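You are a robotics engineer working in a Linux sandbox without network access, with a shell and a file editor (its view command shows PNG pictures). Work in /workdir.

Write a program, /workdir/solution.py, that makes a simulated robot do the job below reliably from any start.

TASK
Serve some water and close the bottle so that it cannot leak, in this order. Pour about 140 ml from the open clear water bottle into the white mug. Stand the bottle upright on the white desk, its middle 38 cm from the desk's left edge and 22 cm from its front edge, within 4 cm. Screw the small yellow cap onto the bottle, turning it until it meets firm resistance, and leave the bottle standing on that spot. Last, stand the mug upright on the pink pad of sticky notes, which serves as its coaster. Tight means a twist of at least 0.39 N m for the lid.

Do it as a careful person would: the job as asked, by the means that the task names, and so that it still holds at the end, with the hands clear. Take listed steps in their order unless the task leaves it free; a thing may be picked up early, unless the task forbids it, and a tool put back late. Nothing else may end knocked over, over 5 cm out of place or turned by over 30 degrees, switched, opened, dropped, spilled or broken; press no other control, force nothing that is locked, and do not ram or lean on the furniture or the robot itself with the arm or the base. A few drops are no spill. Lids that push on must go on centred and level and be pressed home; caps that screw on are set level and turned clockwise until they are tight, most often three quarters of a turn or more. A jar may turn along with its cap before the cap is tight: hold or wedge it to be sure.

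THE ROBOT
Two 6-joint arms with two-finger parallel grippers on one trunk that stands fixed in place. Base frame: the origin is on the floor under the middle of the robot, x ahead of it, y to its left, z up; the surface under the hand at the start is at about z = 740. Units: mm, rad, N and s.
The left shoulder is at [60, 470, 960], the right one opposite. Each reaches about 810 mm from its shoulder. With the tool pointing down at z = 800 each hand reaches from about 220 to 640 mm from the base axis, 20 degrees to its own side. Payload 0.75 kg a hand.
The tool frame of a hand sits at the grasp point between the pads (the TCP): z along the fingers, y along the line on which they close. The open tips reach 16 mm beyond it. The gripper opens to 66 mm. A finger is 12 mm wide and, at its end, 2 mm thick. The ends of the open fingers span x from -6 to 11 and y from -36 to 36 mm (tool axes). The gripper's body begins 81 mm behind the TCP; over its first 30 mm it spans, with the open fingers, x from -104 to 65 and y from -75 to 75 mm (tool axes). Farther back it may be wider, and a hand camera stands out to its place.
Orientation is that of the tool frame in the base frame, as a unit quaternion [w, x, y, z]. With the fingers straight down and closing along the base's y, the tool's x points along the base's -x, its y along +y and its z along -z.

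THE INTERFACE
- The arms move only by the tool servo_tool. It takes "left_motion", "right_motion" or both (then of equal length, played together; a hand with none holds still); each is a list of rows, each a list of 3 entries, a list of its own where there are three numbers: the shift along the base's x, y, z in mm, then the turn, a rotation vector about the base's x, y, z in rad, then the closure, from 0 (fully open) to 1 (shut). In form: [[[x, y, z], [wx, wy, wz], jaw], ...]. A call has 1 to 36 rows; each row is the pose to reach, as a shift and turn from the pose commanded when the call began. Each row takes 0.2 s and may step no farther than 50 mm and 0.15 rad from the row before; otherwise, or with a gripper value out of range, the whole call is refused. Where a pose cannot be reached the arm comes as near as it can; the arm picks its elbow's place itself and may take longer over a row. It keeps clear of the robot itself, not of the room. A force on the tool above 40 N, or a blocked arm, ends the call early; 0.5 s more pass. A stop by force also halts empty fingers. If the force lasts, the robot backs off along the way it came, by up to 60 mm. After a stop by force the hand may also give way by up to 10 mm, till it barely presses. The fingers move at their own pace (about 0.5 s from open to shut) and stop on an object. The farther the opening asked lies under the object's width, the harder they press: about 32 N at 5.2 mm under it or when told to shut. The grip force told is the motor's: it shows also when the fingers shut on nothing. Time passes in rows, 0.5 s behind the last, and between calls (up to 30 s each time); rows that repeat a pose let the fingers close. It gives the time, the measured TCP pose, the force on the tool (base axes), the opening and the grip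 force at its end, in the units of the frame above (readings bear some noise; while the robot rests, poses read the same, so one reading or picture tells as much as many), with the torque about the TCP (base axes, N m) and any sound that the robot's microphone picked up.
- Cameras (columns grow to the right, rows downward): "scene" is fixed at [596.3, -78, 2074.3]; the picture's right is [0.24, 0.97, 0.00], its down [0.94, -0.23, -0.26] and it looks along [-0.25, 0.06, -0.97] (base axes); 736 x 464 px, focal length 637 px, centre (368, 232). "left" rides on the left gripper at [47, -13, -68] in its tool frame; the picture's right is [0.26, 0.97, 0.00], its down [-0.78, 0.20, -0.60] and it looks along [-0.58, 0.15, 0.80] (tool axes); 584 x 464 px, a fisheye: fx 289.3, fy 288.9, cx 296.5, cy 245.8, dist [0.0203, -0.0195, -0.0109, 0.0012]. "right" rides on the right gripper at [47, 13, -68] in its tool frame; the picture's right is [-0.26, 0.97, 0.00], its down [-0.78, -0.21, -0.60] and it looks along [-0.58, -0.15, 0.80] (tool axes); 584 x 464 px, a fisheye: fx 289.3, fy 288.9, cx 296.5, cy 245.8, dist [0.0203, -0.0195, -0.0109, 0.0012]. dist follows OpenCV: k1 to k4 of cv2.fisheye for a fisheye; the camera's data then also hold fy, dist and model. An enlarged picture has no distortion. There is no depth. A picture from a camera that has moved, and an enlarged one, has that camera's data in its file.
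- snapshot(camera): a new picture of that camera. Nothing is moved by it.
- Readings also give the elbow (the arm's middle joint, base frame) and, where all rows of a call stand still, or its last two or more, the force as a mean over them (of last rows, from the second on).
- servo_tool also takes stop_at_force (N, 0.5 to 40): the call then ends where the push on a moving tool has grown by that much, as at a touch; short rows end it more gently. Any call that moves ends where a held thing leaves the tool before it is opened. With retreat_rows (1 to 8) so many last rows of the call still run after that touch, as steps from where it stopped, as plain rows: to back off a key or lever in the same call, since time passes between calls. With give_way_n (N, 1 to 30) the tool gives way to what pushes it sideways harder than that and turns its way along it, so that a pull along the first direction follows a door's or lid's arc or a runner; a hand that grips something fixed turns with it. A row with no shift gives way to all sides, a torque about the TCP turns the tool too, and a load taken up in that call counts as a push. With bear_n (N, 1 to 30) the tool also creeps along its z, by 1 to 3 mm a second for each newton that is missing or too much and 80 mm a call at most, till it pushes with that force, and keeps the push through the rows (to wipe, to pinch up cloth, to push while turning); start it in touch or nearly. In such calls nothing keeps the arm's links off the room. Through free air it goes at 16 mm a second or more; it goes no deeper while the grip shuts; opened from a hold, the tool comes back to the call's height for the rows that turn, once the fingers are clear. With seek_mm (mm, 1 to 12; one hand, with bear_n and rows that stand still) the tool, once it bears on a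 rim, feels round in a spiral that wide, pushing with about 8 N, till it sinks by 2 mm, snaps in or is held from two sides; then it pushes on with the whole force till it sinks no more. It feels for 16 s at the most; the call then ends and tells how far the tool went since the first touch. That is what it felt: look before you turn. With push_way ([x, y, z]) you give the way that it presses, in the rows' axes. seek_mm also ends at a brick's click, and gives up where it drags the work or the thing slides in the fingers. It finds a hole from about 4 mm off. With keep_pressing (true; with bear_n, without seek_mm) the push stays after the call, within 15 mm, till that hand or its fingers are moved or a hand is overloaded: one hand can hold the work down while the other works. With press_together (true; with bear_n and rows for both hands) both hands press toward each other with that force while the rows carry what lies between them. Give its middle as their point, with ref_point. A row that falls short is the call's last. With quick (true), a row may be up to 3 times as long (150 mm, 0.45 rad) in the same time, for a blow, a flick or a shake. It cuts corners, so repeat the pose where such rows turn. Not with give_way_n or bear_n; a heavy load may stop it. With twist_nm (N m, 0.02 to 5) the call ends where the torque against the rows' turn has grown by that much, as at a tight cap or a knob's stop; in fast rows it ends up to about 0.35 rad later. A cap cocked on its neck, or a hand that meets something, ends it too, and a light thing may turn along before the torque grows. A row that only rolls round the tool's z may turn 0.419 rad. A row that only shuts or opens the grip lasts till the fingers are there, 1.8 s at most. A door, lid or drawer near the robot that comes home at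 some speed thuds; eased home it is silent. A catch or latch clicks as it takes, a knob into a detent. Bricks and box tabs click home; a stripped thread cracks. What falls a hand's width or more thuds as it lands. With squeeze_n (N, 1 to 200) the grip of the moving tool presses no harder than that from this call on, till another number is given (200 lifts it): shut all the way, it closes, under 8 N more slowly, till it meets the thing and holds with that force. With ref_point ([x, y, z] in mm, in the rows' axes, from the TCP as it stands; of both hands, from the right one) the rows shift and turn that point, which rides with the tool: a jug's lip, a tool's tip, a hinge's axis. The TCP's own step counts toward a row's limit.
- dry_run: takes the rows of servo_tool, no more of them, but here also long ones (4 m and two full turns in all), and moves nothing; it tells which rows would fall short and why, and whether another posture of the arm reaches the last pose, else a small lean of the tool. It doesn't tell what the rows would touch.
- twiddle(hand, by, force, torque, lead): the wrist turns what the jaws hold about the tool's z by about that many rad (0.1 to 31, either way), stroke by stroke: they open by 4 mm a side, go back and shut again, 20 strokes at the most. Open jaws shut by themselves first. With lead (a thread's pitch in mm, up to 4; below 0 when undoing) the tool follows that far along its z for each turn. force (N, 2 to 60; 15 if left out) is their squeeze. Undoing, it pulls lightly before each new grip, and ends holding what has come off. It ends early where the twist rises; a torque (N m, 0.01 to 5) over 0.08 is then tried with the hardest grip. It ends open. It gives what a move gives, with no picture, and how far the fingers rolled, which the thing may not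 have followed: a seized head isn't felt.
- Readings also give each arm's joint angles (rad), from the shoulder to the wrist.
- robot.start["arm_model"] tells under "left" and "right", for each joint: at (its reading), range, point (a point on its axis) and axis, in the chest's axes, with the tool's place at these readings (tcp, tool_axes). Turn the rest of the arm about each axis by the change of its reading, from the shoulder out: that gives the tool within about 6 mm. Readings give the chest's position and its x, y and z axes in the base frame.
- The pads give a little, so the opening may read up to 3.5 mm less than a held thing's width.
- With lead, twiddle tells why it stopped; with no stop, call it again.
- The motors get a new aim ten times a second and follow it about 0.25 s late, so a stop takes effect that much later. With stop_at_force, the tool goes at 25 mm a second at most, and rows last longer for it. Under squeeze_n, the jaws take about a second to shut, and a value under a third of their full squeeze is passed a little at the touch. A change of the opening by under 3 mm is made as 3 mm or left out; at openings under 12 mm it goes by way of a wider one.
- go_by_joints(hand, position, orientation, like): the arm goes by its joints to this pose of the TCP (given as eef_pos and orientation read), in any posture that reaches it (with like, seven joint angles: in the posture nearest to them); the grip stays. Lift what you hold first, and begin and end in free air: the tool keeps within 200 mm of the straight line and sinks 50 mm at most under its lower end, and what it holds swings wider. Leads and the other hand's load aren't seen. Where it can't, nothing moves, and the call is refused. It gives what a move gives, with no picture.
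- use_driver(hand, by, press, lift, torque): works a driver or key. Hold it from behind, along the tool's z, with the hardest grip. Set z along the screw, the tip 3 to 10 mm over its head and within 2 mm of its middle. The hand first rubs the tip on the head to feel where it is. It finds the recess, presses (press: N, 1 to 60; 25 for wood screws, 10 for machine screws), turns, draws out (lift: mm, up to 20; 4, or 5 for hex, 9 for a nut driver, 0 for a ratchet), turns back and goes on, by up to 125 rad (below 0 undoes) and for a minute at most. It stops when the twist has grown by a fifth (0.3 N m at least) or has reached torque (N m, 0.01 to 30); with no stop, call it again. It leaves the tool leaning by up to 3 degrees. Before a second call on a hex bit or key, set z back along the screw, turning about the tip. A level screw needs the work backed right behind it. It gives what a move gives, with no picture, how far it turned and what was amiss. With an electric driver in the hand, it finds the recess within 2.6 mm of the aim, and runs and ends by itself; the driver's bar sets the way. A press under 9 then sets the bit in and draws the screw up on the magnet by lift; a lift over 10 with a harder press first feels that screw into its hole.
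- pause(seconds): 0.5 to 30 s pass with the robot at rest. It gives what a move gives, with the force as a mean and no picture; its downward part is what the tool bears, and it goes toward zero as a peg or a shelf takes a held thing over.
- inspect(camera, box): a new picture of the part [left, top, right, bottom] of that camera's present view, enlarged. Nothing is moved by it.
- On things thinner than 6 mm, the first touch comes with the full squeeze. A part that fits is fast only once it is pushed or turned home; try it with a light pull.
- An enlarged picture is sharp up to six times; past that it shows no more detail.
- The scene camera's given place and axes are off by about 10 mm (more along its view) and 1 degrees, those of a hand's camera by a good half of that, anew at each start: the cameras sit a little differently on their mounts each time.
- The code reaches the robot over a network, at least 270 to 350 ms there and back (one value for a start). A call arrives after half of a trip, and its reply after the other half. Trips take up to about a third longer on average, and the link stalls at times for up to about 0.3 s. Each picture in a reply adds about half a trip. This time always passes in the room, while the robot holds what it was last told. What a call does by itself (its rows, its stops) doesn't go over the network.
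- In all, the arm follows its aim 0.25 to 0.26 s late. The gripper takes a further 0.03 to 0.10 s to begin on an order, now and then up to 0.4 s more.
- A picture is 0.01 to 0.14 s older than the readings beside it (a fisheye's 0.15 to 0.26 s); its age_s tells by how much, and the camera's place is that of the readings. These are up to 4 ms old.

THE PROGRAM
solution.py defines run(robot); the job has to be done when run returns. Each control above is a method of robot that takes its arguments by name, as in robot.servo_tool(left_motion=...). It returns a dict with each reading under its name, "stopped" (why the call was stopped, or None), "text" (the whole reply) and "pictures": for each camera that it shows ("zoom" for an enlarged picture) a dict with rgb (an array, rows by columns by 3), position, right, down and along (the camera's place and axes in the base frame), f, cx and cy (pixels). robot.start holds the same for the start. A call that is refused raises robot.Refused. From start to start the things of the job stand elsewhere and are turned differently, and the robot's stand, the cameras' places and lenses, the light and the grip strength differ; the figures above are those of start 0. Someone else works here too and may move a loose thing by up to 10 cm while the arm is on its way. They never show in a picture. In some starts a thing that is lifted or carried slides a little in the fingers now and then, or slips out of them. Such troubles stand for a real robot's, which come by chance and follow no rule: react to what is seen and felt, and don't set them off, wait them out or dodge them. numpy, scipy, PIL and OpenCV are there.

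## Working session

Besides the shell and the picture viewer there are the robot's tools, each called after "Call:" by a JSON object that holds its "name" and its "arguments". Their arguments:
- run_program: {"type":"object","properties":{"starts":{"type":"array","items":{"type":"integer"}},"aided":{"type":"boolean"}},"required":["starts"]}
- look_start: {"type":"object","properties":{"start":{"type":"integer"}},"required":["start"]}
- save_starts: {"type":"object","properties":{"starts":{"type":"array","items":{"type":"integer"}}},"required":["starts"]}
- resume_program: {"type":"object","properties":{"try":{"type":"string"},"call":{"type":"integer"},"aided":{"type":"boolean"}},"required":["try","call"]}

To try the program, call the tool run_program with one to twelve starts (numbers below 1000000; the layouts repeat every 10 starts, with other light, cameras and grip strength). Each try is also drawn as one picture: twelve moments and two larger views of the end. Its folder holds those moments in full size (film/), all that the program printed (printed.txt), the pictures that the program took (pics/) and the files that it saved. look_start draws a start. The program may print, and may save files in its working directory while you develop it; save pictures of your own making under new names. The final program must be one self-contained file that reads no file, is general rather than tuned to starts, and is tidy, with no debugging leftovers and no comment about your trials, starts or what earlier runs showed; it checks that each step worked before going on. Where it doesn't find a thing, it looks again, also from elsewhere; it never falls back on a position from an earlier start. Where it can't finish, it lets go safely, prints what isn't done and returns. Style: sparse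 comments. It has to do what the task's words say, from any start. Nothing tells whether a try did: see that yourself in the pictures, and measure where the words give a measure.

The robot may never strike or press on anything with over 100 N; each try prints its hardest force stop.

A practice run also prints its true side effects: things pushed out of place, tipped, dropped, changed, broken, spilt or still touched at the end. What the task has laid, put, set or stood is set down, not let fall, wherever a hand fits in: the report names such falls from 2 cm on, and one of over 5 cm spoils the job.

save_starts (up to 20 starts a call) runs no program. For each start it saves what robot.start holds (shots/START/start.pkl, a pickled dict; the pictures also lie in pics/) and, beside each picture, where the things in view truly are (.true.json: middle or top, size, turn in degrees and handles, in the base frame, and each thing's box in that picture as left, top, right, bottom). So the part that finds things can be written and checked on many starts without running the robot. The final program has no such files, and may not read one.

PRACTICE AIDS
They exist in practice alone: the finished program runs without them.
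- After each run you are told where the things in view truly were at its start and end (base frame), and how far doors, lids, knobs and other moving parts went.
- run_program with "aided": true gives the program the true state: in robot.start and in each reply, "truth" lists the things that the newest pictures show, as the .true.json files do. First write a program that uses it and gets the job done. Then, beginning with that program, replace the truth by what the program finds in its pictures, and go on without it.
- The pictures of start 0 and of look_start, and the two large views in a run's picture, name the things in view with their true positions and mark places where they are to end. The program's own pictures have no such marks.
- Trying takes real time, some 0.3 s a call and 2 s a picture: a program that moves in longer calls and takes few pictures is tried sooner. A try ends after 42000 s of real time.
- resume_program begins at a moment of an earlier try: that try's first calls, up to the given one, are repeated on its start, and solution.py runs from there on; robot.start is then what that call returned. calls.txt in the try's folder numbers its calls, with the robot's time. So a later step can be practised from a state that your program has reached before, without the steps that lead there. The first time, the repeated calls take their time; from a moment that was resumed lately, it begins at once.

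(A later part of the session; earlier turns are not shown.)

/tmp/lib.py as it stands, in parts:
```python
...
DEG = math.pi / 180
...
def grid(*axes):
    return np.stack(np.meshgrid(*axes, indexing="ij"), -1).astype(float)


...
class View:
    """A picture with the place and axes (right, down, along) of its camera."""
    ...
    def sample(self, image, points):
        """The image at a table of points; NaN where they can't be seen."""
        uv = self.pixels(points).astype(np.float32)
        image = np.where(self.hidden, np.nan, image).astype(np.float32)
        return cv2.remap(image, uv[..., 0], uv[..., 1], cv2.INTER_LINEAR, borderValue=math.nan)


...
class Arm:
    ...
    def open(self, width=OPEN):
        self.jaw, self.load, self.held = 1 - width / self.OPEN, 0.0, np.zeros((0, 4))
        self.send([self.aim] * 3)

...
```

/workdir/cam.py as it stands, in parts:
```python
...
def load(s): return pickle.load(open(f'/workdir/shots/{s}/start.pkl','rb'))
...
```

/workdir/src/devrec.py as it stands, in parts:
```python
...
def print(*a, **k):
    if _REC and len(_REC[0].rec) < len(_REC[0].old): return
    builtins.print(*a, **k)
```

Call:
{"name": "run_program", "arguments": {"starts": [10,11,12,13,14,15,16,17,18,19], "aided": true}}

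```text
start 10: the program ran to its end; ended at 90 s after 40 calls; force stops 0; side effects: none; picture: runs/019_start10/film.png
truly, at the start (base frame, mm): water bottle middle [574.0, -49.0, 846.0], turned 119.0 degrees; mug middle [430.0, 32.0, 787.0], turned -179.0 degrees; sticky notes middle [283.0, 219.0, 745.0], turned 142.0 degrees; wax heater lid middle [346.0, -294.0, 847.0], turned -90.0 degrees; lid middle [300.0, -140.0, 746.0], turned -90.0 degrees; wax heater middle [346.0, -294.0, 783.0], turned -90.0 degrees; heater dial middle [312.0, -382.0, 786.0], turned to 0.0 degrees (shut 0.0, open 240.0); wax heater cord middle [431.0, -308.0, 747.0]; wax heater plug middle [506.0, -297.0, 760.0], turned -72.0 degrees
truly, at the end (base frame, mm): water bottle middle [574.0, -49.0, 846.0], turned 119.0 degrees; mug middle [430.0, 32.0, 787.0], turned -179.0 degrees; white desk top top [580.0, -550.0, 740.0], turned -90.0 degrees; sticky notes middle [283.0, 219.0, 745.0], turned 142.0 degrees; wax heater lid middle [346.0, -294.0, 847.0], turned -90.0 degrees; heater dial middle [312.0, -382.0, 786.0], turned to 0.0 degrees (shut 0.0, open 240.0); wax heater middle [346.0, -294.0, 783.0], turned -90.0 degrees; bag of terminals middle [397.0, -636.0, 787.0], turned -90.0 degrees; wax heater cord middle [431.0, -308.0, 747.0]; wax heater plug middle [506.0, -297.0, 760.0], turned -72.0 degrees
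truly, parts that move: heater dial turns from 0 (shut) to 240 (open) degrees: 0 at the start, 0 to 0 on the way, 0 at the end; carton flap turns from 0 (shut) to 170 (open) degrees: 26.9 at the start, 26.9 to 26.9 on the way, 26.9 at the end
right [ 0.3 -0.1  6.7] [ 0.64 -0.01  0.96] 6.7
right [-1.6 -0.9  8.8] [1.11 0.39 0.97] 10.4
right [-2.  -2.6  9.3] [0.94 0.51 0.67] 14.0
right [-1.3 -1.3  5.2] [0.65 0.87 0.21] 17.4
right [ 1.1 -1.4  7. ] [0.57 0.56 0.36] 20.8
right [ 0.5 -1.4  6.7] [0.59 0.76 0.26] 24.4
right [ 0.1 -0.8  6.9] [ 0.72 -0.23 -0.48] 30.1
right [-2.  -1.1  9.8] [-0.18 -0.8  -0.46] 35.1
right [-1.3  0.3  8.7] [ 0.73 -1.26  0.2 ] 40.1
left [ 0.8 -0.7 10. ] [-0.44 -1.6   0.25] 49.5
left [-1.   1.5  7.9] [-0.95 -0.08 -0.82] 54.1
left [0.1 0.6 8.4] [-1.04 -0.95 -0.31] 58.1
left [-1.3 -0.9  7.8] [-1.32  0.35  0.37] 61.9
left [-0.6  1.   9.1] [-1.03  0.72 -0.05] 66.1
left [-2.1  4.6 21.7] [-1.1   0.94 -0.61] 70.3
left [-1.   1.1  8.6] [ 0.44  1.06 -0.59] 75.3
left [-0.2  1.3  9. ] [-0.15  0.76 -0.79] 78.8
left [-0.9  0.1  8.5] [-1.29  0.12 -0.28] 82.6
(np.float64(0.7627476453393959), 6158) [array([ 1.51,  0.13, -0.25, -1.33,  0.22, -0.97,  0.18,  0.22,  0.26, -1.44,  0.14,  0.5 ]), array([-0.66, -0.12, -0.16,  0.35,  1.03,  0.45, -0.25,  0.31,  0.05,  0.16,  0.48, -0.64])]

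start 11: the program ran to its end; ended at 89 s after 40 calls; force stops 0; side effects: none; picture: runs/019_start11/film.png
truly, at the start (base frame, mm): water bottle middle [468.0, -136.0, 846.0], turned -86.0 degrees; mug middle [375.0, 53.0, 787.0], turned -170.0 degrees; white desk top top [580.0, -550.0, 740.0], turned -90.0 degrees; sticky notes middle [305.0, 196.0, 745.0], turned 42.0 degrees; wax heater lid middle [346.0, -294.0, 847.0], turned -90.0 degrees; wax heater middle [346.0, -294.0, 783.0], turned -90.0 degrees; heater dial middle [312.0, -382.0, 786.0], turned to 0.0 degrees (shut 0.0, open 240.0); lid middle [300.0, -140.0, 746.0], turned -90.0 degrees; wax heater cord middle [431.0, -308.0, 747.0]; wax heater plug middle [506.0, -297.0, 760.0], turned -72.0 degrees; round mouse mat middle [575.0, -273.0, 741.0], turned -90.0 degrees; mouse middle [608.0, -226.0, 761.0], turned -82.0 degrees; silver striped mouse middle [615.0, -303.0, 761.0], turned -76.0 degrees; mouse cord middle [630.0, -186.0, 752.0]
truly, at the end (base frame, mm): water bottle middle [468.0, -136.0, 846.0], turned -86.0 degrees; mug middle [375.0, 53.0, 787.0], turned -170.0 degrees; white desk top top [580.0, -550.0, 740.0], turned -90.0 degrees; sticky notes middle [305.0, 196.0, 745.0], turned 42.0 degrees; wax heater lid middle [346.0, -294.0, 847.0], turned -90.0 degrees; heater dial middle [312.0, -382.0, 786.0], turned to 0.0 degrees (shut 0.0, open 240.0); wax heater middle [346.0, -294.0, 783.0], turned -90.0 degrees; bag of terminals middle [397.0, -636.0, 787.0], turned -90.0 degrees; wax heater cord middle [431.0, -308.0, 747.0]; wax heater plug middle [506.0, -297.0, 760.0], turned -72.0 degrees
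truly, parts that move: heater dial turns from 0 (shut) to 240 (open) degrees: 0 at the start, 0 to 0 on the way, 0 at the end; carton flap turns from 0 (shut) to 170 (open) degrees: 26.9 at the start, 26.9 to 26.9 on the way, 26.9 at the end
right [-0.5 -0.7  6.9] [ 0.96 -0.35  0.59] 6.0
right [-1.6  0.9  6.1] [1.03 0.23 0.73] 9.6
right [-0.6 -0.4  7. ] [0.91 0.36 0.65] 13.2
right [-0.9  0.2  6.2] [ 0.84  0.59 -0.11] 16.5
right [ 0.4 -1.2  5.3] [0.93 0.29 0.19] 20.0
right [-1.6 -0.6  5.3] [0.81 0.29 0.25] 23.6
right [-0.1 -0.4  6.5] [ 0.33 -0.53 -0.58] 29.3
right [0.  0.1 7.7] [-0.38 -0.89 -0.62] 34.3
right [-1.2  0.8  6.5] [ 0.32 -1.03  0.34] 39.3
left [ 1.8 -1.6  9.6] [-0.27 -1.66  0.18] 48.6
left [-0.7 -0.6  8.6] [-0.99 -0.33 -0.84] 53.2
left [ 0.5 -0.8  8.2] [-1.12 -0.97 -0.45] 57.2
left [1.  0.7 8.2] [-0.98  0.29  0.13] 60.9
left [-0.6  1.3  8.2] [-1.22  0.85  0.11] 65.1
left [-0.1 -1.6  1.2] [ 0.73  1.51 -0.54] 69.5
left [0.9 1.5 7.8] [ 0.5   0.87 -0.79] 74.5
left [0.3 0.5 8.3] [-0.15  0.72 -0.88] 78.0
left [0.8 1.3 6.2] [-1.46  0.24 -0.5 ] 81.8
(np.float64(0.7068419385492556), 6314) [array([-0.59, -0.89,  0.12,  0.31,  0.7 , -0.01,  0.53,  0.29,  0.01,  1.92, -0.99, -1.04]), array([-0.  , -0.14, -1.13,  0.33,  0.71,  0.78,  1.1 , -0.34,  0.19, -1.52, -0.14,  0.59])]

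start 12: the program ran to its end; ended at 89 s after 40 calls; force stops 0; side effects: none; picture: runs/019_start12/film.png
truly, at the start (base frame, mm): water bottle middle [581.0, -142.0, 846.0], turned 95.0 degrees; mug middle [359.0, -26.0, 787.0], turned 159.0 degrees; sticky notes middle [398.0, 156.0, 745.0], turned 32.0 degrees; wax heater lid middle [346.0, -344.0, 847.0], turned -90.0 degrees; wax heater middle [346.0, -344.0, 783.0], turned -90.0 degrees; lid middle [300.0, -190.0, 746.0], turned -90.0 degrees; heater dial middle [312.0, -432.0, 786.0], turned to 0.0 degrees (shut 0.0, open 240.0); wax heater cord middle [431.0, -358.0, 747.0]; wax heater plug middle [507.0, -347.0, 760.0], turned -72.0 degrees; round mouse mat middle [575.0, -323.0, 741.0], turned -90.0 degrees; mouse middle [608.0, -276.0, 761.0], turned -82.0 degrees; silver striped mouse middle [615.0, -353.0, 761.0], turned -76.0 degrees; mouse cord middle [630.0, -236.0, 752.0]
truly, at the end (base frame, mm): water bottle middle [581.0, -142.0, 846.0], turned 95.0 degrees; mug middle [359.0, -26.0, 787.0], turned 159.0 degrees; white desk top top [580.0, -600.0, 740.0], turned -90.0 degrees; sticky notes middle [398.0, 156.0, 745.0], turned 32.0 degrees; wax heater lid middle [346.0, -344.0, 847.0], turned -90.0 degrees; heater dial middle [312.0, -432.0, 786.0], turned to 0.0 degrees (shut 0.0, open 240.0); wax heater middle [346.0, -344.0, 783.0], turned -90.0 degrees; wax heater cord middle [431.0, -358.0, 747.0]; wax heater plug middle [507.0, -347.0, 760.0], turned -72.0 degrees; bag of terminals middle [397.0, -686.0, 787.0], turned -90.0 degrees
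truly, parts that move: heater dial turns from 0 (shut) to 240 (open) degrees: 0 at the start, 0 to 0 on the way, 0 at the end; carton flap turns from 0 (shut) to 170 (open) degrees: 26.9 at the start, 26.9 to 26.9 on the way, 26.9 at the end
right [-0.6  1.2  4.6] [ 0.69 -0.72  0.47] 6.8
right [-2.8  0.9  5.1] [0.88 0.25 0.7 ] 10.2
right [-1.4  0.6  6.6] [0.91 0.36 0.65] 13.7
right [0.2 0.4 5.9] [ 1.01  0.15 -0.11] 17.0
right [ 0.3 -0.5  4.3] [ 0.88 -0.06  0.23] 20.2
right [ 0.6 -0.9  5.6] [ 0.9   0.02 -0.01] 23.5
right [ 0.5 -0.5  3.7] [ 0.22 -0.48 -0.68] 29.1
right [ 0.5 -2.   5.8] [-0.54 -0.54 -0.66] 33.9
right [0.1 0.6 4.4] [ 0.24 -0.89  0.09] 38.8
left [-0.2 -0.4 12.4] [-0.19 -1.76  0.04] 48.0
left [ 0.2  0.7 10.3] [-0.68 -0.14 -1.23] 52.5
left [ 0.   0.3 10.1] [-1.23 -0.86 -0.51] 56.3
left [-1.2  1.6 10.8] [-1.25  0.17  0.31] 60.0
left [-0.3  1.4 11.4] [-0.97  0.82 -0.05] 64.0
left [-3.6  4.7 30.8] [-1.68  0.51 -0.65] 68.0
left [0.5 1.1 9.2] [ 0.72  1.02 -0.6 ] 73.1
left [ 0.5  1.7 10.1] [ 0.16  1.18 -1.01] 76.6
left [ 1.5  0.7 10.1] [-1.16  0.34 -0.61] 81.0
(np.float64(0.7074116633151394), 6962) [array([-0.09,  0.15,  0.02,  0.27,  0.04,  0.14, -1.14,  0.18, -0.01, -2.74,  0.41,  2.75]), array([ 0.39,  0.04,  0.33, -0.62,  0.11,  0.47, -0.28,  0.7 ,  0.13, -0.14, -0.24, -1.17])]

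start 13: the program ran to its end; ended at 89 s after 40 calls; force stops 0; side effects: none; picture: runs/019_start13/film.png
truly, at the start (base frame, mm): water bottle middle [596.0, -137.0, 846.0], turned -10.0 degrees; mug middle [346.0, 20.0, 787.0], turned -109.0 degrees; sticky notes middle [448.0, 153.0, 745.0], turned 92.0 degrees; wax heater lid middle [346.0, -344.0, 847.0], turned -90.0 degrees; lid middle [300.0, -190.0, 746.0], turned -90.0 degrees; wax heater middle [346.0, -344.0, 783.0], turned -90.0 degrees; heater dial middle [312.0, -432.0, 786.0], turned to 0.0 degrees (shut 0.0, open 240.0); wax heater cord middle [431.0, -358.0, 747.0]; wax heater plug middle [507.0, -347.0, 760.0], turned -72.0 degrees
truly, at the end (base frame, mm): water bottle middle [596.0, -137.0, 846.0], turned -10.0 degrees; mug middle [346.0, 20.0, 787.0], turned -109.0 degrees; white desk top top [580.0, -600.0, 740.0], turned -90.0 degrees; sticky notes middle [448.0, 153.0, 745.0], turned 92.0 degrees; wax heater lid middle [346.0, -344.0, 847.0], turned -90.0 degrees; heater dial middle [312.0, -432.0, 786.0], turned to 0.0 degrees (shut 0.0, open 240.0); wax heater middle [346.0, -344.0, 783.0], turned -90.0 degrees; wax heater cord middle [431.0, -358.0, 747.0]; wax heater plug middle [507.0, -347.0, 760.0], turned -72.0 degrees; bag of terminals middle [397.0, -686.0, 787.0], turned -90.0 degrees
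truly, parts that move: heater dial turns from 0 (shut) to 240 (open) degrees: 0 at the start, 0 to 0 on the way, 0 at the end; carton flap turns from 0 (shut) to 170 (open) degrees: 26.9 at the start, 26.9 to 26.9 on the way, 26.9 at the end
right [-0.7 -0.3  7.1] [ 1.12 -0.44  0.52] 6.0
right [-0.1 -0.8  5.2] [1.   0.46 0.78] 9.7
right [ 1.  -1.5  7.2] [1.25 0.59 0.3 ] 13.2
right [-4.5 -1.5  7.7] [1.   0.56 0.05] 16.7
right [-0.4 -1.5  6.9] [1.04 0.22 0.58] 19.8
right [-0.7 -0.3  5.2] [0.87 0.26 0.07] 23.4
right [ 0.8 -0.6  4.8] [ 0.6  -0.48 -0.45] 29.1
right [-2.5 -1.1  7.4] [-0.56 -0.99 -0.35] 34.1
right [0.1 0.4 6.4] [ 0.32 -1.03  0.09] 39.0
left [ 0.2 -3.  11. ] [-0.5  -1.68 -0.01] 48.4
left [-0.4  0.1  8.9] [-0.93 -0.22 -0.95] 53.3
left [-0.7 -0.5  9.3] [-1.02 -0.7  -0.36] 57.2
left [ 0.6  2.4 10.1] [-1.31  0.03  0.22] 61.0
left [-1.6  1.6 11.8] [-0.97  0.82 -0.05] 65.1
left [-3.2  3.5 26.5] [-1.35  0.22 -0.51] 69.2
left [0.2 1.5 9. ] [ 0.65  0.56 -0.71] 74.4
left [-1.3  0.6  8.3] [-0.05  0.83 -1.14] 78.0
left [-0.6  1.  10.8] [-1.19  0.09 -0.26] 81.8
(np.float64(0.6798465131798466), 5994) [array([-0.09, -0.26,  0.05,  0.69, -0.69, -0.05, -0.21, -0.27, -0.08,  0.29,  1.12, -1.53]), array([-0.29, -0.02, -0.22, -0.23,  0.32, -0.77,  0.26, -0.39, -0.23, -0.37,  0.49, -0.35])]

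start 14: the program ran to its end; ended at 93 s after 40 calls; force stops 0; side effects: none; picture: runs/019_start14/film.png
truly, at the start (base frame, mm): water bottle middle [606.0, -20.0, 846.0], turned 177.0 degrees; mug middle [388.0, 100.0, 787.0], turned -126.0 degrees; white desk top top [580.0, -500.0, 740.0], turned -90.0 degrees; sticky notes middle [330.0, 268.0, 745.0], turned 102.0 degrees; bag of terminals middle [397.0, -586.0, 787.0], turned -90.0 degrees; clear zip bag middle [377.0, -792.0, 749.0], its own corners [[275.0, -718.0, 744.0], [263.0, -837.0, 741.0], [468.0, -881.0, 740.0], [479.0, -764.0, 779.0]], 74% lying open; stiff cable offcut middle [320.0, -975.0, 769.0], turned -90.0 degrees; lid middle [300.0, -90.0, 746.0], turned -90.0 degrees; right alt key middle [633.0, -684.0, 764.0], slid to -0.0 (shut 0.0, open 3.0); right fn key middle [634.0, -706.0, 764.0], slid to -0.0 (shut 0.0, open 3.0); menu key middle [634.0, -728.0, 764.0], slid to -0.0 (shut 0.0, open 3.0); right ctrl key middle [634.0, -751.0, 764.0], slid to -0.0 (shut 0.0, open 3.0); space key middle [632.0, -617.0, 764.0], slid to -0.0 (shut 0.0, open 3.0); left arrow key middle [635.0, -777.0, 764.0], slid to -0.0 (shut 0.0, open 3.0); dot key middle [651.0, -685.0, 764.0], slid to -0.0 (shut 0.0, open 3.0); slash key middle [652.0, -703.0, 764.0], slid to -0.0 (shut 0.0, open 3.0)
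truly, at the end (base frame, mm): water bottle middle [606.0, -20.0, 846.0], turned 177.0 degrees; mug middle [388.0, 100.0, 787.0], turned -126.0 degrees; white desk top top [580.0, -500.0, 740.0], turned -90.0 degrees; sticky notes middle [330.0, 268.0, 745.0], turned 102.0 degrees; wax heater lid middle [346.0, -244.0, 847.0], turned -90.0 degrees; heater dial middle [312.0, -332.0, 786.0], turned to 0.0 degrees (shut 0.0, open 240.0); bag of terminals middle [397.0, -586.0, 787.0], turned -90.0 degrees; wax heater middle [346.0, -244.0, 783.0], turned -90.0 degrees; wax heater cord middle [431.0, -258.0, 747.0]
truly, parts that move: right alt key slides from 0 (shut) to 3 (open) mm: -0 at the start, -0 to -0 on the way, -0 at the end; right fn key slides from 0 (shut) to 3 (open) mm: -0 at the start, -0 to -0 on the way, -0 at the end; menu key slides from 0 (shut) to 3 (open) mm: -0 at the start, -0 to -0 on the way, -0 at the end; right ctrl key slides from 0 (shut) to 3 (open) mm: -0 at the start, -0 to -0 on the way, -0 at the end; space key slides from 0 (shut) to 3 (open) mm: -0 at the start, -0 to -0 on the way, -0 at the end; left arrow key slides from 0 (shut) to 3 (open) mm: -0 at the start, -0 to -0 on the way, -0 at the end; dot key slides from 0 (shut) to 3 (open) mm: -0 at the start, -0 to -0 on the way, -0 at the end; slash key slides from 0 (shut) to 3 (open) mm: -0 at the start, -0 to -0 on the way, -0 at the end
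right [0.9 0.3 4.4] [-0.21 -0.91 -0.34] 10.1
right [-0.9  0.4  5.9] [ 0.69 -0.93  0.31] 13.6
right [0.8 0.5 6.8] [ 0.68 -0.79  0.16] 17.3
right [-0.3 -0.4  5.3] [ 0.65 -0.53 -0.11] 20.6
right [0.1 0.7 5. ] [ 0.29 -0.51 -0.65] 23.8
right [ 0.8 -0.3  4.5] [ 0.56 -0.5  -0.56] 27.1
right [-0.1  0.8  5.8] [-0.66 -0.53 -0.67] 32.8
right [0.5 0.9 7.2] [-0.33  0.53 -0.77] 37.4
right [0.5 0.8 6.7] [-0.84 -0.49  0.45] 42.4
left [-0.4  0.   8.8] [-0.25 -1.49  0.28] 51.8
left [-0.8 -0.1  7. ] [-0.9  -0.45 -0.8 ] 56.5
left [-1.1 -0.2  7.2] [-0.77 -0.83 -0.39] 60.4
left [-1.   0.1  7.4] [-1.09 -0.09  0.39] 64.1
left [-1.4  0.5  7.1] [-0.75  0.53 -0.05] 68.6
left [-1.   2.6 18.5] [-1.18  0.43 -0.64] 72.7
left [0.  0.2 7.3] [ 0.33  0.98 -0.69] 77.6
left [-0.1 -0.3  7.1] [-0.03  0.82 -0.52] 81.1
left [-1.4  0.5  9. ] [-1.19 -0.18 -0.21] 84.8
(np.float64(0.6948195095067512), 7258) [array([-0.21, -0.13, -0.01,  0.52, -0.49, -0.05,  0.03, -0.84,  0.08, -0.36, -0.62,  0.44]), array([-0.68,  0.2 , -0.4 ,  0.44,  0.06,  1.75,  0.5 , -0.38,  0.38, -0.32,  0.45, -0.08])]

start 15: the program ran to its end; ended at 91 s after 40 calls; force stops 0; side effects: none; picture: runs/019_start15/film.png
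truly, at the start (base frame, mm): water bottle middle [582.0, -73.0, 846.0], turned -170.0 degrees; mug middle [396.0, 21.0, 787.0], turned -11.0 degrees; white desk top top [580.0, -550.0, 740.0], turned -90.0 degrees; sticky notes middle [416.0, 201.0, 745.0], turned -176.0 degrees; wax heater lid middle [346.0, -294.0, 847.0], turned -90.0 degrees; lid middle [300.0, -140.0, 746.0], turned -90.0 degrees; wax heater middle [346.0, -294.0, 783.0], turned -90.0 degrees; heater dial middle [312.0, -382.0, 786.0], turned to 0.0 degrees (shut 0.0, open 240.0); wax heater cord middle [431.0, -308.0, 747.0]; wax heater plug middle [507.0, -297.0, 760.0], turned -72.0 degrees; mouse middle [608.0, -226.0, 761.0], turned -82.0 degrees; round mouse mat middle [575.0, -273.0, 741.0], turned -90.0 degrees; mouse cord middle [630.0, -186.0, 752.0]
truly, at the end (base frame, mm): water bottle middle [582.0, -73.0, 846.0], turned -170.0 degrees; mug middle [396.0, 21.0, 787.0], turned -11.0 degrees; white desk top top [580.0, -550.0, 740.0], turned -90.0 degrees; sticky notes middle [416.0, 201.0, 745.0], turned -176.0 degrees; wax heater lid middle [346.0, -294.0, 847.0], turned -90.0 degrees; heater dial middle [312.0, -382.0, 786.0], turned to 0.0 degrees (shut 0.0, open 240.0); wax heater middle [346.0, -294.0, 783.0], turned -90.0 degrees; bag of terminals middle [397.0, -636.0, 787.0], turned -90.0 degrees; wax heater cord middle [431.0, -308.0, 747.0]; wax heater plug middle [507.0, -297.0, 760.0], turned -72.0 degrees
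truly, parts that move: heater dial turns from 0 (shut) to 240 (open) degrees: 0 at the start, 0 to 0 on the way, 0 at the end; carton flap turns from 0 (shut) to 170 (open) degrees: 26.9 at the start, 26.9 to 26.9 on the way, 26.9 at the end
right [-1.  -0.   9.1] [ 0.81 -0.62  0.78] 6.0
right [-0.6 -0.6  6.3] [0.74 0.61 0.77] 9.6
right [ 0.6 -0.8  7.7] [0.92 0.78 0.53] 13.2
right [-0.3 -0.7  9.7] [1.23 0.44 0.05] 16.6
right [-0.  -2.2  9.3] [1.07 0.48 0.33] 20.0
right [0.1 1.5 9.6] [1.22 0.33 0.19] 23.6
right [0.4 0.3 7. ] [ 0.84 -0.19 -0.96] 29.5
right [-0.6 -0.6  6.9] [-0.79 -0.95 -0.69] 34.5
right [0.3 0.4 8. ] [ 0.35 -0.92  0.2 ] 39.5
left [-1.   0.8  8.7] [ 0.01 -1.21  0.24] 48.9
left [-0.8  1.4  8.8] [-1.02 -0.29 -0.72] 53.5
left [-0.9  0.3  8.2] [-1.05 -0.67 -0.26] 57.5
left [-1.2  2.1  6.6] [-1.25  0.24  0.14] 61.4
left [-0.7  1.6  8. ] [-0.68  1.03 -0.3 ] 65.9
left [-1.9  2.6 16.3] [-0.56  0.57 -0.59] 70.1
left [0.2 0.5 8.8] [ 0.82  0.73 -0.77] 75.2
left [-0.5  1.1  7.3] [ 0.    0.97 -0.9 ] 78.8
left [-0.2  0.8  8.8] [-1.    0.44 -0.08] 82.6
(np.float64(0.6932253313696612), 6790) [array([-0.39, -0.04,  1.39,  0.08, -0.19,  0.52,  0.04,  0.73, -0.11, -0.72, -0.01,  0.28]), array([-0.1 ,  1.38, -1.15,  0.64,  0.02,  0.25,  1.04,  0.38,  0.05, -0.2 , -0.12, -0.74])]

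start 16: the program ran to its end; ended at 91 s after 40 calls; force stops 0; side effects: none; picture: runs/019_start16/film.png
truly, at the start (base frame, mm): water bottle middle [503.0, -165.0, 846.0], turned -2.0 degrees; mug middle [284.0, -34.0, 787.0], turned 166.0 degrees; white desk top top [580.0, -600.0, 740.0], turned -90.0 degrees; sticky notes middle [337.0, 152.0, 745.0], turned -45.0 degrees; wax heater lid middle [346.0, -344.0, 847.0], turned -90.0 degrees; lid middle [300.0, -190.0, 746.0], turned -90.0 degrees; wax heater middle [346.0, -344.0, 783.0], turned -90.0 degrees; heater dial middle [312.0, -432.0, 786.0], turned to 0.0 degrees (shut 0.0, open 240.0)
truly, at the end (base frame, mm): water bottle middle [503.0, -165.0, 846.0], turned -2.0 degrees; mug middle [284.0, -34.0, 787.0], turned 166.0 degrees; white desk top top [580.0, -600.0, 740.0], turned -90.0 degrees; sticky notes middle [337.0, 152.0, 745.0], turned -45.0 degrees; wax heater lid middle [346.0, -344.0, 847.0], turned -90.0 degrees; heater dial middle [312.0, -432.0, 786.0], turned to 0.0 degrees (shut 0.0, open 240.0); wax heater middle [346.0, -344.0, 783.0], turned -90.0 degrees; wax heater cord middle [431.0, -358.0, 747.0]; wax heater plug middle [507.0, -347.0, 760.0], turned -72.0 degrees; bag of terminals middle [397.0, -686.0, 787.0], turned -90.0 degrees
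truly, parts that move: heater dial turns from 0 (shut) to 240 (open) degrees: 0 at the start, 0 to 0 on the way, 0 at the end; carton flap turns from 0 (shut) to 170 (open) degrees: 26.9 at the start, 26.9 to 26.9 on the way, 26.9 at the end
right [-1.1 -0.9  5.9] [ 0.83 -0.22  0.53] 6.8
right [-2.4 -0.8  5. ] [0.44 0.39 0.81] 10.3
right [-0.9 -1.5  5.9] [0.86 0.33 0.32] 13.9
right [-1.8 -1.5  4.9] [0.84 0.59 0.05] 17.3
right [-0.3 -1.8  5.5] [0.87 0.27 0.52] 20.6
right [-0.7 -2.2  6.7] [0.6  0.21 0.58] 24.4
right [-1.1 -1.5  4.6] [ 0.59 -0.21 -0.84] 30.2
right [-1.3 -1.   6.1] [-0.31 -0.73 -0.33] 35.2
right [-0.7 -1.8  6. ] [ 0.29 -1.14 -0.13] 40.2
left [-0.6  0.2 12.1] [-0.33 -1.56  0.17] 49.6
left [-0.6 -0.1 10.7] [-0.96 -0.44 -0.95] 54.2
left [-1.4 -0.3 10.1] [-1.17 -0.75 -0.64] 58.1
left [-0.7  1.2  9.9] [-1.31 -0.01  0.11] 61.9
left [-0.7  1.3 11.6] [-0.97  0.82 -0.05] 66.1
left [-3.7  6.5 31.2] [-1.21  0.64 -0.46] 70.3
left [ 0.2  1.2 10.4] [ 0.79  0.87 -0.7 ] 75.4
left [ 0.1  1.5 10.7] [-0.34  0.99 -1.  ] 78.9
left [-0.9  0.6 10.4] [-1.4   0.31 -0.63] 83.6
(np.float64(0.6989389920424404), 5278) [array([ 0.54,  0.38, -0.45, -0.47, -0.69, -0.71,  0.29, -1.13,  0.19,  0.51, -0.48, -0.32]), array([-1.17,  0.04,  0.23,  1.06, -0.61,  1.96, -0.05, -0.57,  0.45,  0.04,  0.16, -0.32])]

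start 17: the program ran to its end; ended at 90 s after 40 calls; force stops 0; side effects: none; picture: runs/019_start17/film.png
truly, at the start (base frame, mm): water bottle middle [561.0, -19.0, 846.0], turned 86.0 degrees; mug middle [332.0, 101.0, 787.0], turned -97.0 degrees; white desk top top [580.0, -550.0, 740.0], turned -90.0 degrees; sticky notes middle [498.0, 224.0, 745.0], turned -134.0 degrees; wax heater lid middle [346.0, -294.0, 847.0], turned -90.0 degrees; lid middle [300.0, -140.0, 746.0], turned -90.0 degrees; wax heater middle [346.0, -294.0, 783.0], turned -90.0 degrees; wax heater cord middle [431.0, -308.0, 747.0]; wax heater plug middle [506.0, -297.0, 760.0], turned -72.0 degrees
truly, at the end (base frame, mm): water bottle middle [561.0, -19.0, 846.0], turned 86.0 degrees; mug middle [332.0, 101.0, 787.0], turned -97.0 degrees; white desk top top [580.0, -550.0, 740.0], turned -90.0 degrees; sticky notes middle [498.0, 224.0, 745.0], turned -134.0 degrees; wax heater lid middle [346.0, -294.0, 847.0], turned -90.0 degrees; heater dial middle [312.0, -382.0, 786.0], turned to 0.0 degrees (shut 0.0, open 240.0); wax heater middle [346.0, -294.0, 783.0], turned -90.0 degrees; bag of terminals middle [397.0, -636.0, 787.0], turned -90.0 degrees; wax heater cord middle [431.0, -308.0, 747.0]; wax heater plug middle [506.0, -297.0, 760.0], turned -72.0 degrees
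truly, parts that move: carton flap turns from 0 (shut) to 170 (open) degrees: 26.9 at the start, 26.9 to 26.9 on the way, 26.9 at the end; heater dial turns from 0 (shut) to 240 (open) degrees: 0 at the start, 0 to 0 on the way, 0 at the end
right [0.2 0.7 8.2] [ 0.84 -0.35  0.91] 6.2
right [-1.5  0.1  8.6] [0.85 0.65 1.15] 9.7
right [-1.  -0.2  8.2] [0.84 0.58 0.24] 13.2
right [ 1.1 -1.   9.7] [1.19 0.69 0.05] 16.6
right [ 0.8 -1.9  8.7] [0.98 0.48 0.6 ] 19.9
right [-0.4 -0.7  9.6] [1.25 0.37 0.54] 23.4
right [0.1 0.2 6.8] [ 0.87 -0.05 -0.67] 29.2
right [-0.9 -0.1  9. ] [-0.43 -0.94 -0.73] 34.1
right [-1.2  0.   8.3] [ 0.65 -1.12 -0.27] 39.0
left [0.6 0.  8.7] [-0.48 -1.52  0.14] 48.4
left [ 0.2 -0.6  6.7] [-0.63 -0.13 -0.71] 52.9
left [ 0.7 -0.2  6.7] [-1.13 -0.7  -0.39] 56.8
left [-0.7  0.7  7.6] [-1.08  0.32  0.13] 60.5
left [0.  0.8 8.9] [-1.13  0.79 -0.05] 64.7
left [-3.5  4.5 28.9] [-1.52  0.04 -0.6 ] 68.9
left [0.4 1.3 8.7] [ 0.55  0.81 -0.65] 73.8
left [1.4 0.5 7.3] [ 0.03  1.12 -0.94] 77.3
left [-0.3  2.5  8. ] [-1.15  0.53 -0.4 ] 81.8
(np.float64(0.6989984908766634), 7289) [array([-0.08, -0.26, -0.08, -0.28,  0.21, -0.26,  0.4 ,  0.39,  0.04, -0.33,  0.31,  0.16]), array([ 0.88, -0.22, -0.17, -0.62, -0.35, -1.48,  0.8 , -0.15, -0.33,  0.86, -0.15, -1.44])]

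start 18: the program ran to its end; ended at 91 s after 40 calls; force stops 0; side effects: none; picture: runs/019_start18/film.png
truly, at the start (base frame, mm): water bottle middle [611.0, -23.0, 846.0], turned 83.0 degrees; mug middle [368.0, 129.0, 787.0], turned -1.0 degrees; white desk top top [630.0, -500.0, 740.0], turned -90.0 degrees; sticky notes middle [452.0, 261.0, 745.0], turned -134.0 degrees; bag of terminals middle [447.0, -586.0, 787.0], turned -90.0 degrees; clear zip bag middle [427.0, -792.0, 749.0], its own corners [[325.0, -718.0, 744.0], [313.0, -837.0, 741.0], [518.0, -881.0, 740.0], [529.0, -764.0, 779.0]], 74% lying open; stiff cable offcut middle [370.0, -975.0, 769.0], turned -90.0 degrees; lid middle [350.0, -90.0, 746.0], turned -90.0 degrees; screw middle [578.0, 105.0, 742.0], turned -83.0 degrees; screw middle [592.0, 101.0, 742.0], turned -100.0 degrees; screw middle [603.0, 110.0, 742.0], turned -88.0 degrees; right alt key middle [683.0, -684.0, 764.0], slid to -0.0 (shut 0.0, open 3.0); right fn key middle [684.0, -706.0, 764.0], slid to -0.0 (shut 0.0, open 3.0); menu key middle [684.0, -728.0, 764.0], slid to -0.0 (shut 0.0, open 3.0); instruction sheet middle [478.0, -985.0, 740.0], its own corners [[381.0, -901.0, 740.0], [366.0, -1048.0, 740.0], [574.0, -1070.0, 740.0], [590.0, -922.0, 740.0]], 100% lying open; right ctrl key middle [684.0, -751.0, 764.0], slid to -0.0 (shut 0.0, open 3.0)
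truly, at the end (base frame, mm): water bottle middle [611.0, -23.0, 846.0], turned 83.0 degrees; mug middle [368.0, 129.0, 787.0], turned -1.0 degrees; white desk top top [630.0, -500.0, 740.0], turned -90.0 degrees; sticky notes middle [452.0, 261.0, 745.0], turned -134.0 degrees; wax heater lid middle [396.0, -244.0, 847.0], turned -90.0 degrees; heater dial middle [362.0, -332.0, 786.0], turned to 0.0 degrees (shut 0.0, open 240.0); wax heater middle [396.0, -244.0, 783.0], turned -90.0 degrees; bag of terminals middle [447.0, -586.0, 787.0], turned -90.0 degrees
truly, parts that move: right alt key slides from 0 (shut) to 3 (open) mm: -0 at the start, -0 to -0 on the way, -0 at the end; right fn key slides from 0 (shut) to 3 (open) mm: -0 at the start, -0 to -0 on the way, -0 at the end; menu key slides from 0 (shut) to 3 (open) mm: -0 at the start, -0 to -0 on the way, -0 at the end; right ctrl key slides from 0 (shut) to 3 (open) mm: -0 at the start, -0 to -0 on the way, -0 at the end; space key slides from 0 (shut) to 3 (open) mm: -0 at the start, -0 to -0 on the way, -0 at the end; heater dial turns from 0 (shut) to 240 (open) degrees: 0 at the start, 0 to 0 on the way, 0 at the end; left arrow key slides from 0 (shut) to 3 (open) mm: -0 at the start, -0 to -0 on the way, -0 at the end; carton flap turns from 0 (shut) to 170 (open) degrees: 26.9 at the start, 26.9 to 26.9 on the way, 26.9 at the end
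right [0.5 0.4 5.7] [-0.04 -1.   -0.41] 9.9
right [-2.9  2.5  5.3] [ 0.76 -1.02  0.31] 13.3
right [ 0.5 -0.4  6.3] [ 0.66 -0.81  0.32] 16.8
right [ 1.5 -0.9  5.1] [ 0.62 -0.68 -0.11] 20.0
right [ 0.7 -0.6  5.1] [ 0.39 -0.83 -0.32] 23.2
right [ 0.6 -0.3  3.7] [ 0.56 -0.45 -0.71] 26.5
right [0.3 0.4 5.8] [-0.51 -0.39 -0.75] 32.1
right [1.4 0.9 7.9] [-0.59  0.66 -0.51] 36.9
right [-0.8  0.5  5.9] [-0.89 -0.24 -0.13] 41.8
left [ 0.6 -2.3 10.5] [-0.3  -1.39  0.26] 51.0
left [-0.  -0.5  5.7] [-0.69 -0.49 -0.72] 55.6
left [0.6 0.7 5.4] [-0.97 -0.76 -0.09] 59.4
left [1.  0.2 6.7] [-1.09 -0.13  0.29] 63.1
left [-1.6  0.3  7.9] [-1.19  0.69 -0.05] 67.1
left [ 0.5 -0.7  3.5] [ 0.43  1.03 -0.92] 71.1
left [0.9 0.3 5.4] [ 0.47  0.97 -0.83] 76.0
left [-0.5  0.   5.3] [-0.33  0.83 -0.68] 79.4
left [0.7 1.  6.7] [-0.69 -0.17 -0.07] 83.0
(np.float64(0.7265135699373695), 7664) [array([-0.8 , -0.21, -0.23,  0.48,  0.89,  1.14,  0.15, -0.08, -0.32, -1.13,  0.8 ,  0.4 ]), array([ 0.18, -0.09, -0.18,  0.29, -0.01, -1.64, -0.16, -0.41, -0.4 , -0.18,  0.24, -0.12])]

start 19: the program ran to its end; ended at 92 s after 40 calls; force stops 0; side effects: none; picture: runs/019_start19/film.png
truly, at the start (base frame, mm): water bottle middle [624.0, -82.0, 846.0], turned -151.0 degrees; mug middle [553.0, 161.0, 787.0], turned 31.0 degrees; white desk top top [630.0, -550.0, 740.0], turned -90.0 degrees; sticky notes middle [367.0, 155.0, 745.0], turned -21.0 degrees; bag of terminals middle [447.0, -636.0, 787.0], turned -90.0 degrees; clear zip bag middle [427.0, -842.0, 749.0], its own corners [[325.0, -768.0, 744.0], [313.0, -887.0, 741.0], [518.0, -931.0, 740.0], [530.0, -814.0, 779.0]], 74% lying open; stiff cable offcut middle [370.0, -1025.0, 769.0], turned -90.0 degrees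; heater dial middle [362.0, -382.0, 786.0], turned to 0.0 degrees (shut 0.0, open 240.0); screw middle [578.0, 55.0, 742.0], turned -83.0 degrees; lid middle [350.0, -140.0, 746.0], turned -90.0 degrees; screw middle [592.0, 51.0, 742.0], turned -100.0 degrees; scooter handlebar middle [-36.0, -772.0, 791.0], turned to 0.1 degrees (shut 0.0, open -66.0); screw middle [603.0, 60.0, 742.0], turned -88.0 degrees
truly, at the end (base frame, mm): water bottle middle [624.0, -82.0, 846.0], turned -151.0 degrees; mug middle [553.0, 161.0, 787.0], turned 31.0 degrees; white desk top top [630.0, -550.0, 740.0], turned -90.0 degrees; sticky notes middle [367.0, 155.0, 745.0], turned -21.0 degrees; wax heater lid middle [396.0, -294.0, 847.0], turned -90.0 degrees; heater dial middle [362.0, -382.0, 786.0], turned to 0.0 degrees (shut 0.0, open 240.0); wax heater middle [396.0, -294.0, 783.0], turned -90.0 degrees; bag of terminals middle [447.0, -636.0, 787.0], turned -90.0 degrees; wax heater cord middle [481.0, -308.0, 747.0]
truly, parts that move: heater dial turns from 0 (shut) to 240 (open) degrees: 0 at the start, 0 to 0 on the way, 0 at the end; scooter handlebar turns from 0 (shut) to -66 (open) degrees: 0.1 at the start, 0.1 to 0.1 on the way, 0.1 at the end
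right [-0.4  0.3  3.9] [-0.24 -0.93 -0.59] 10.4
right [-1.5  1.2  6.6] [ 0.56 -0.84 -0.22] 13.8
right [-1.3 -0.6  7. ] [ 0.71 -1.2   0.03] 17.4
right [-1.   0.4  5. ] [ 0.53 -0.75  0.05] 20.6
right [ 0.9 -1.7  2.9] [ 0.36 -0.6  -0.68] 23.7
right [ 1.6 -1.6  5.8] [ 0.44 -0.59 -0.5 ] 27.0
right [-0.1  0.3  4.7] [-0.99 -0.37 -0.36] 32.7
right [-0.1  0.2  7.2] [-0.42  0.85 -0.53] 37.6
right [0.1 1.3 7.3] [-0.62 -0.55 -0.27] 42.5
left [-0.5  0.8  8.4] [ 0.12 -1.17  0.16] 51.7
left [0.6 0.3 8.5] [-0.92 -0.6  -0.82] 56.2
left [-1.  -0.3  6.4] [-0.94 -0.78 -0.2 ] 60.0
left [0.2 0.9 5.9] [-0.65  0.08  0.49] 63.8
left [-0.7  0.5  6.3] [-0.79  0.27 -0.05] 67.9
left [-0.9 -1.7 -2.5] [ 1.04  1.78 -0.78] 71.9
left [ 0.4 -0.   7.5] [ 0.34  0.6  -0.67] 76.8
left [-2.1  0.2  7.3] [-0.4   0.69 -0.57] 80.3
left [1.4 2.  5.6] [-0.68  0.22 -0.04] 84.0
(np.float64(0.7404503990877993), 7016) [array([-2.43,  0.57, -1.72,  2.65,  0.72,  0.87,  0.1 ,  0.24, -0.22, -1.41,  0.08,  0.68]), array([ 0.27,  0.12, -0.02, -0.47, -0.24,  1.58, -0.06, -1.07,  0.3 , -0.2 ,  0.88, -0.3 ])]
```

```bash
cd /workdir; cat > src/vw.py <<'EOF'
import sys,pickle,json,time; sys.path[:0]=['/tmp','/workdir','/workdir/src']
from lib import *
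np.set_printoptions(precision=2, suppress=True, linewidth=190)
def mk(d):
    v=View.__new__(View); v.__dict__.update(d)
    if 'hidden' not in d: v.hidden=np.zeros(v.rgb.shape[:2],bool)
    return v
def loadrun(r): return pickle.load(open(f'/workdir/runs/{r}/rec.pkl','rb'))
def sheet(ims,cols,path='/tmp/a.png'):
    h=max(i.shape[0] for i in ims); w=max(i.shape[1] for i in ims); rows=-(-len(ims)//cols)
    W=np.zeros((rows*h,cols*w,3),np.uint8)
    for k,i in enumerate(ims):
        if i.ndim==2: i=np.dstack([i]*3)
        W[k//cols*h:k//cols*h+i.shape[0],k%cols*w:k%cols*w+i.shape[1]]=np.clip(np.nan_to_num(i),0,255)
    cv2.imwrite(path,W[...,::-1])
def rgbat(v,P): return np.dstack([v.sample(v.rgb[...,c],P) for c in range(3)])
LAY={0:((574,-49),(449,32),-179,(283,219),(300,-140)),1:((468,-136),(394,56),-170,(305,196),(300,-140)),2:((581,-142),(377,-33),159,(398,156),(300,-190)),3:((596,-137),(352,38),-109,(448,153),(300,-190)),4:((606,-20),(399,115),-126,(330,268),(300,-90)),5:((582,-73),(377,25),-11,(416,201),(300,-140)),6:((503,-165),(302,-39),166,(337,152),(300,-190)),7:((561,-19),(334,120),-97,(498,224),(300,-140)),8:((611,-23),(349,129),-1,(452,261),(350,-90)),9:((624,-82),(537,151),31,(367,155),(350,-140))}
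def lay(s):
    b,m,h,p,c=LAY[s%10]; return dict(ring=np.r_[b,938.4],rim=np.r_[m,833.45],handle=h*DEG,pad=np.r_[p,750.],cap=np.r_[c,746.5])
EOF
cd /tmp; python3 -c "
import sys; sys.path.insert(0,'/workdir/src')
from vw import *
for s in range(10,20):
    d=loadrun(f'019_start{s}')
    for i,r in enumerate(d['rec']):
        t=[l for l in r[2]['text'].split('\n') if not l.startswith(('left_','right_','chest','time','taken')) and 'allow' not in l]
        if t: print(s,i,t)
d=loadrun('019_start12')
for i,r in enumerate(d['rec']):
    if r[0]=='servo_tool' and 'left_motion' in r[1]: print(i,np.degrees(r[2]['left_joint angles']), len(r[1]['left_motion']), r[2]['time'])
"

```

```text
0 [ 28.42 -16.62   0.    92.07   1.32 103.88  -1.49] 16 3.9
20 [ 51.51  31.68   0.    33.98 -11.52  95.68 108.29] 17 48.0
22 [ 71.1    4.58   0.    89.5  -36.9   67.32  59.07] 16 52.5
24 [ 51.8  -31.28   0.   119.    -9.11  51.8   54.37] 13 56.3
26 [45.78  0.52  0.   83.48 34.09 72.08 12.32] 12 60.0
28 [ 57.98  37.59   0.    33.     1.2  108.98 -11.8 ] 14 64.0
30 [ 59.99  37.82   0.    27.79 -28.19  85.49 -55.18] 14 68.0
32 [  20.91    3.5     0.     90.58   36.21   68.81 -127.88] 19 73.1
34 [ 48.7  -15.58   0.   111.38  11.8   46.41 -67.32] 11 76.6
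36 [ 17.3    5.39   0.    83.19  34.78  68.58 -29.51] 16 81.0
38 [ 28.71 -16.67   0.    92.07   1.2  104.11  -0.97] 9 84.0
```

```bash
cd /tmp; cat > /tmp/m.py <<'EOF'
import sys; sys.path.insert(0,'/workdir/src')
from vw import *
import warnings; warnings.simplefilter('ignore')
ims=[]
for s in range(10,20):
    V=[mk(v) for v in loadrun(f'019_start{s}')['V']['survey']]
    P=grid(np.arange(850,100,-2.),np.arange(450,-520,-2.),[740.])[:,:,0]
    O=np.array([rgbat(v,P) for v in V])
    ims.append(np.nanmedian(O,0))
sheet(ims,4)
EOF
python3 /tmp/m.py
```

```text
(no output)
```

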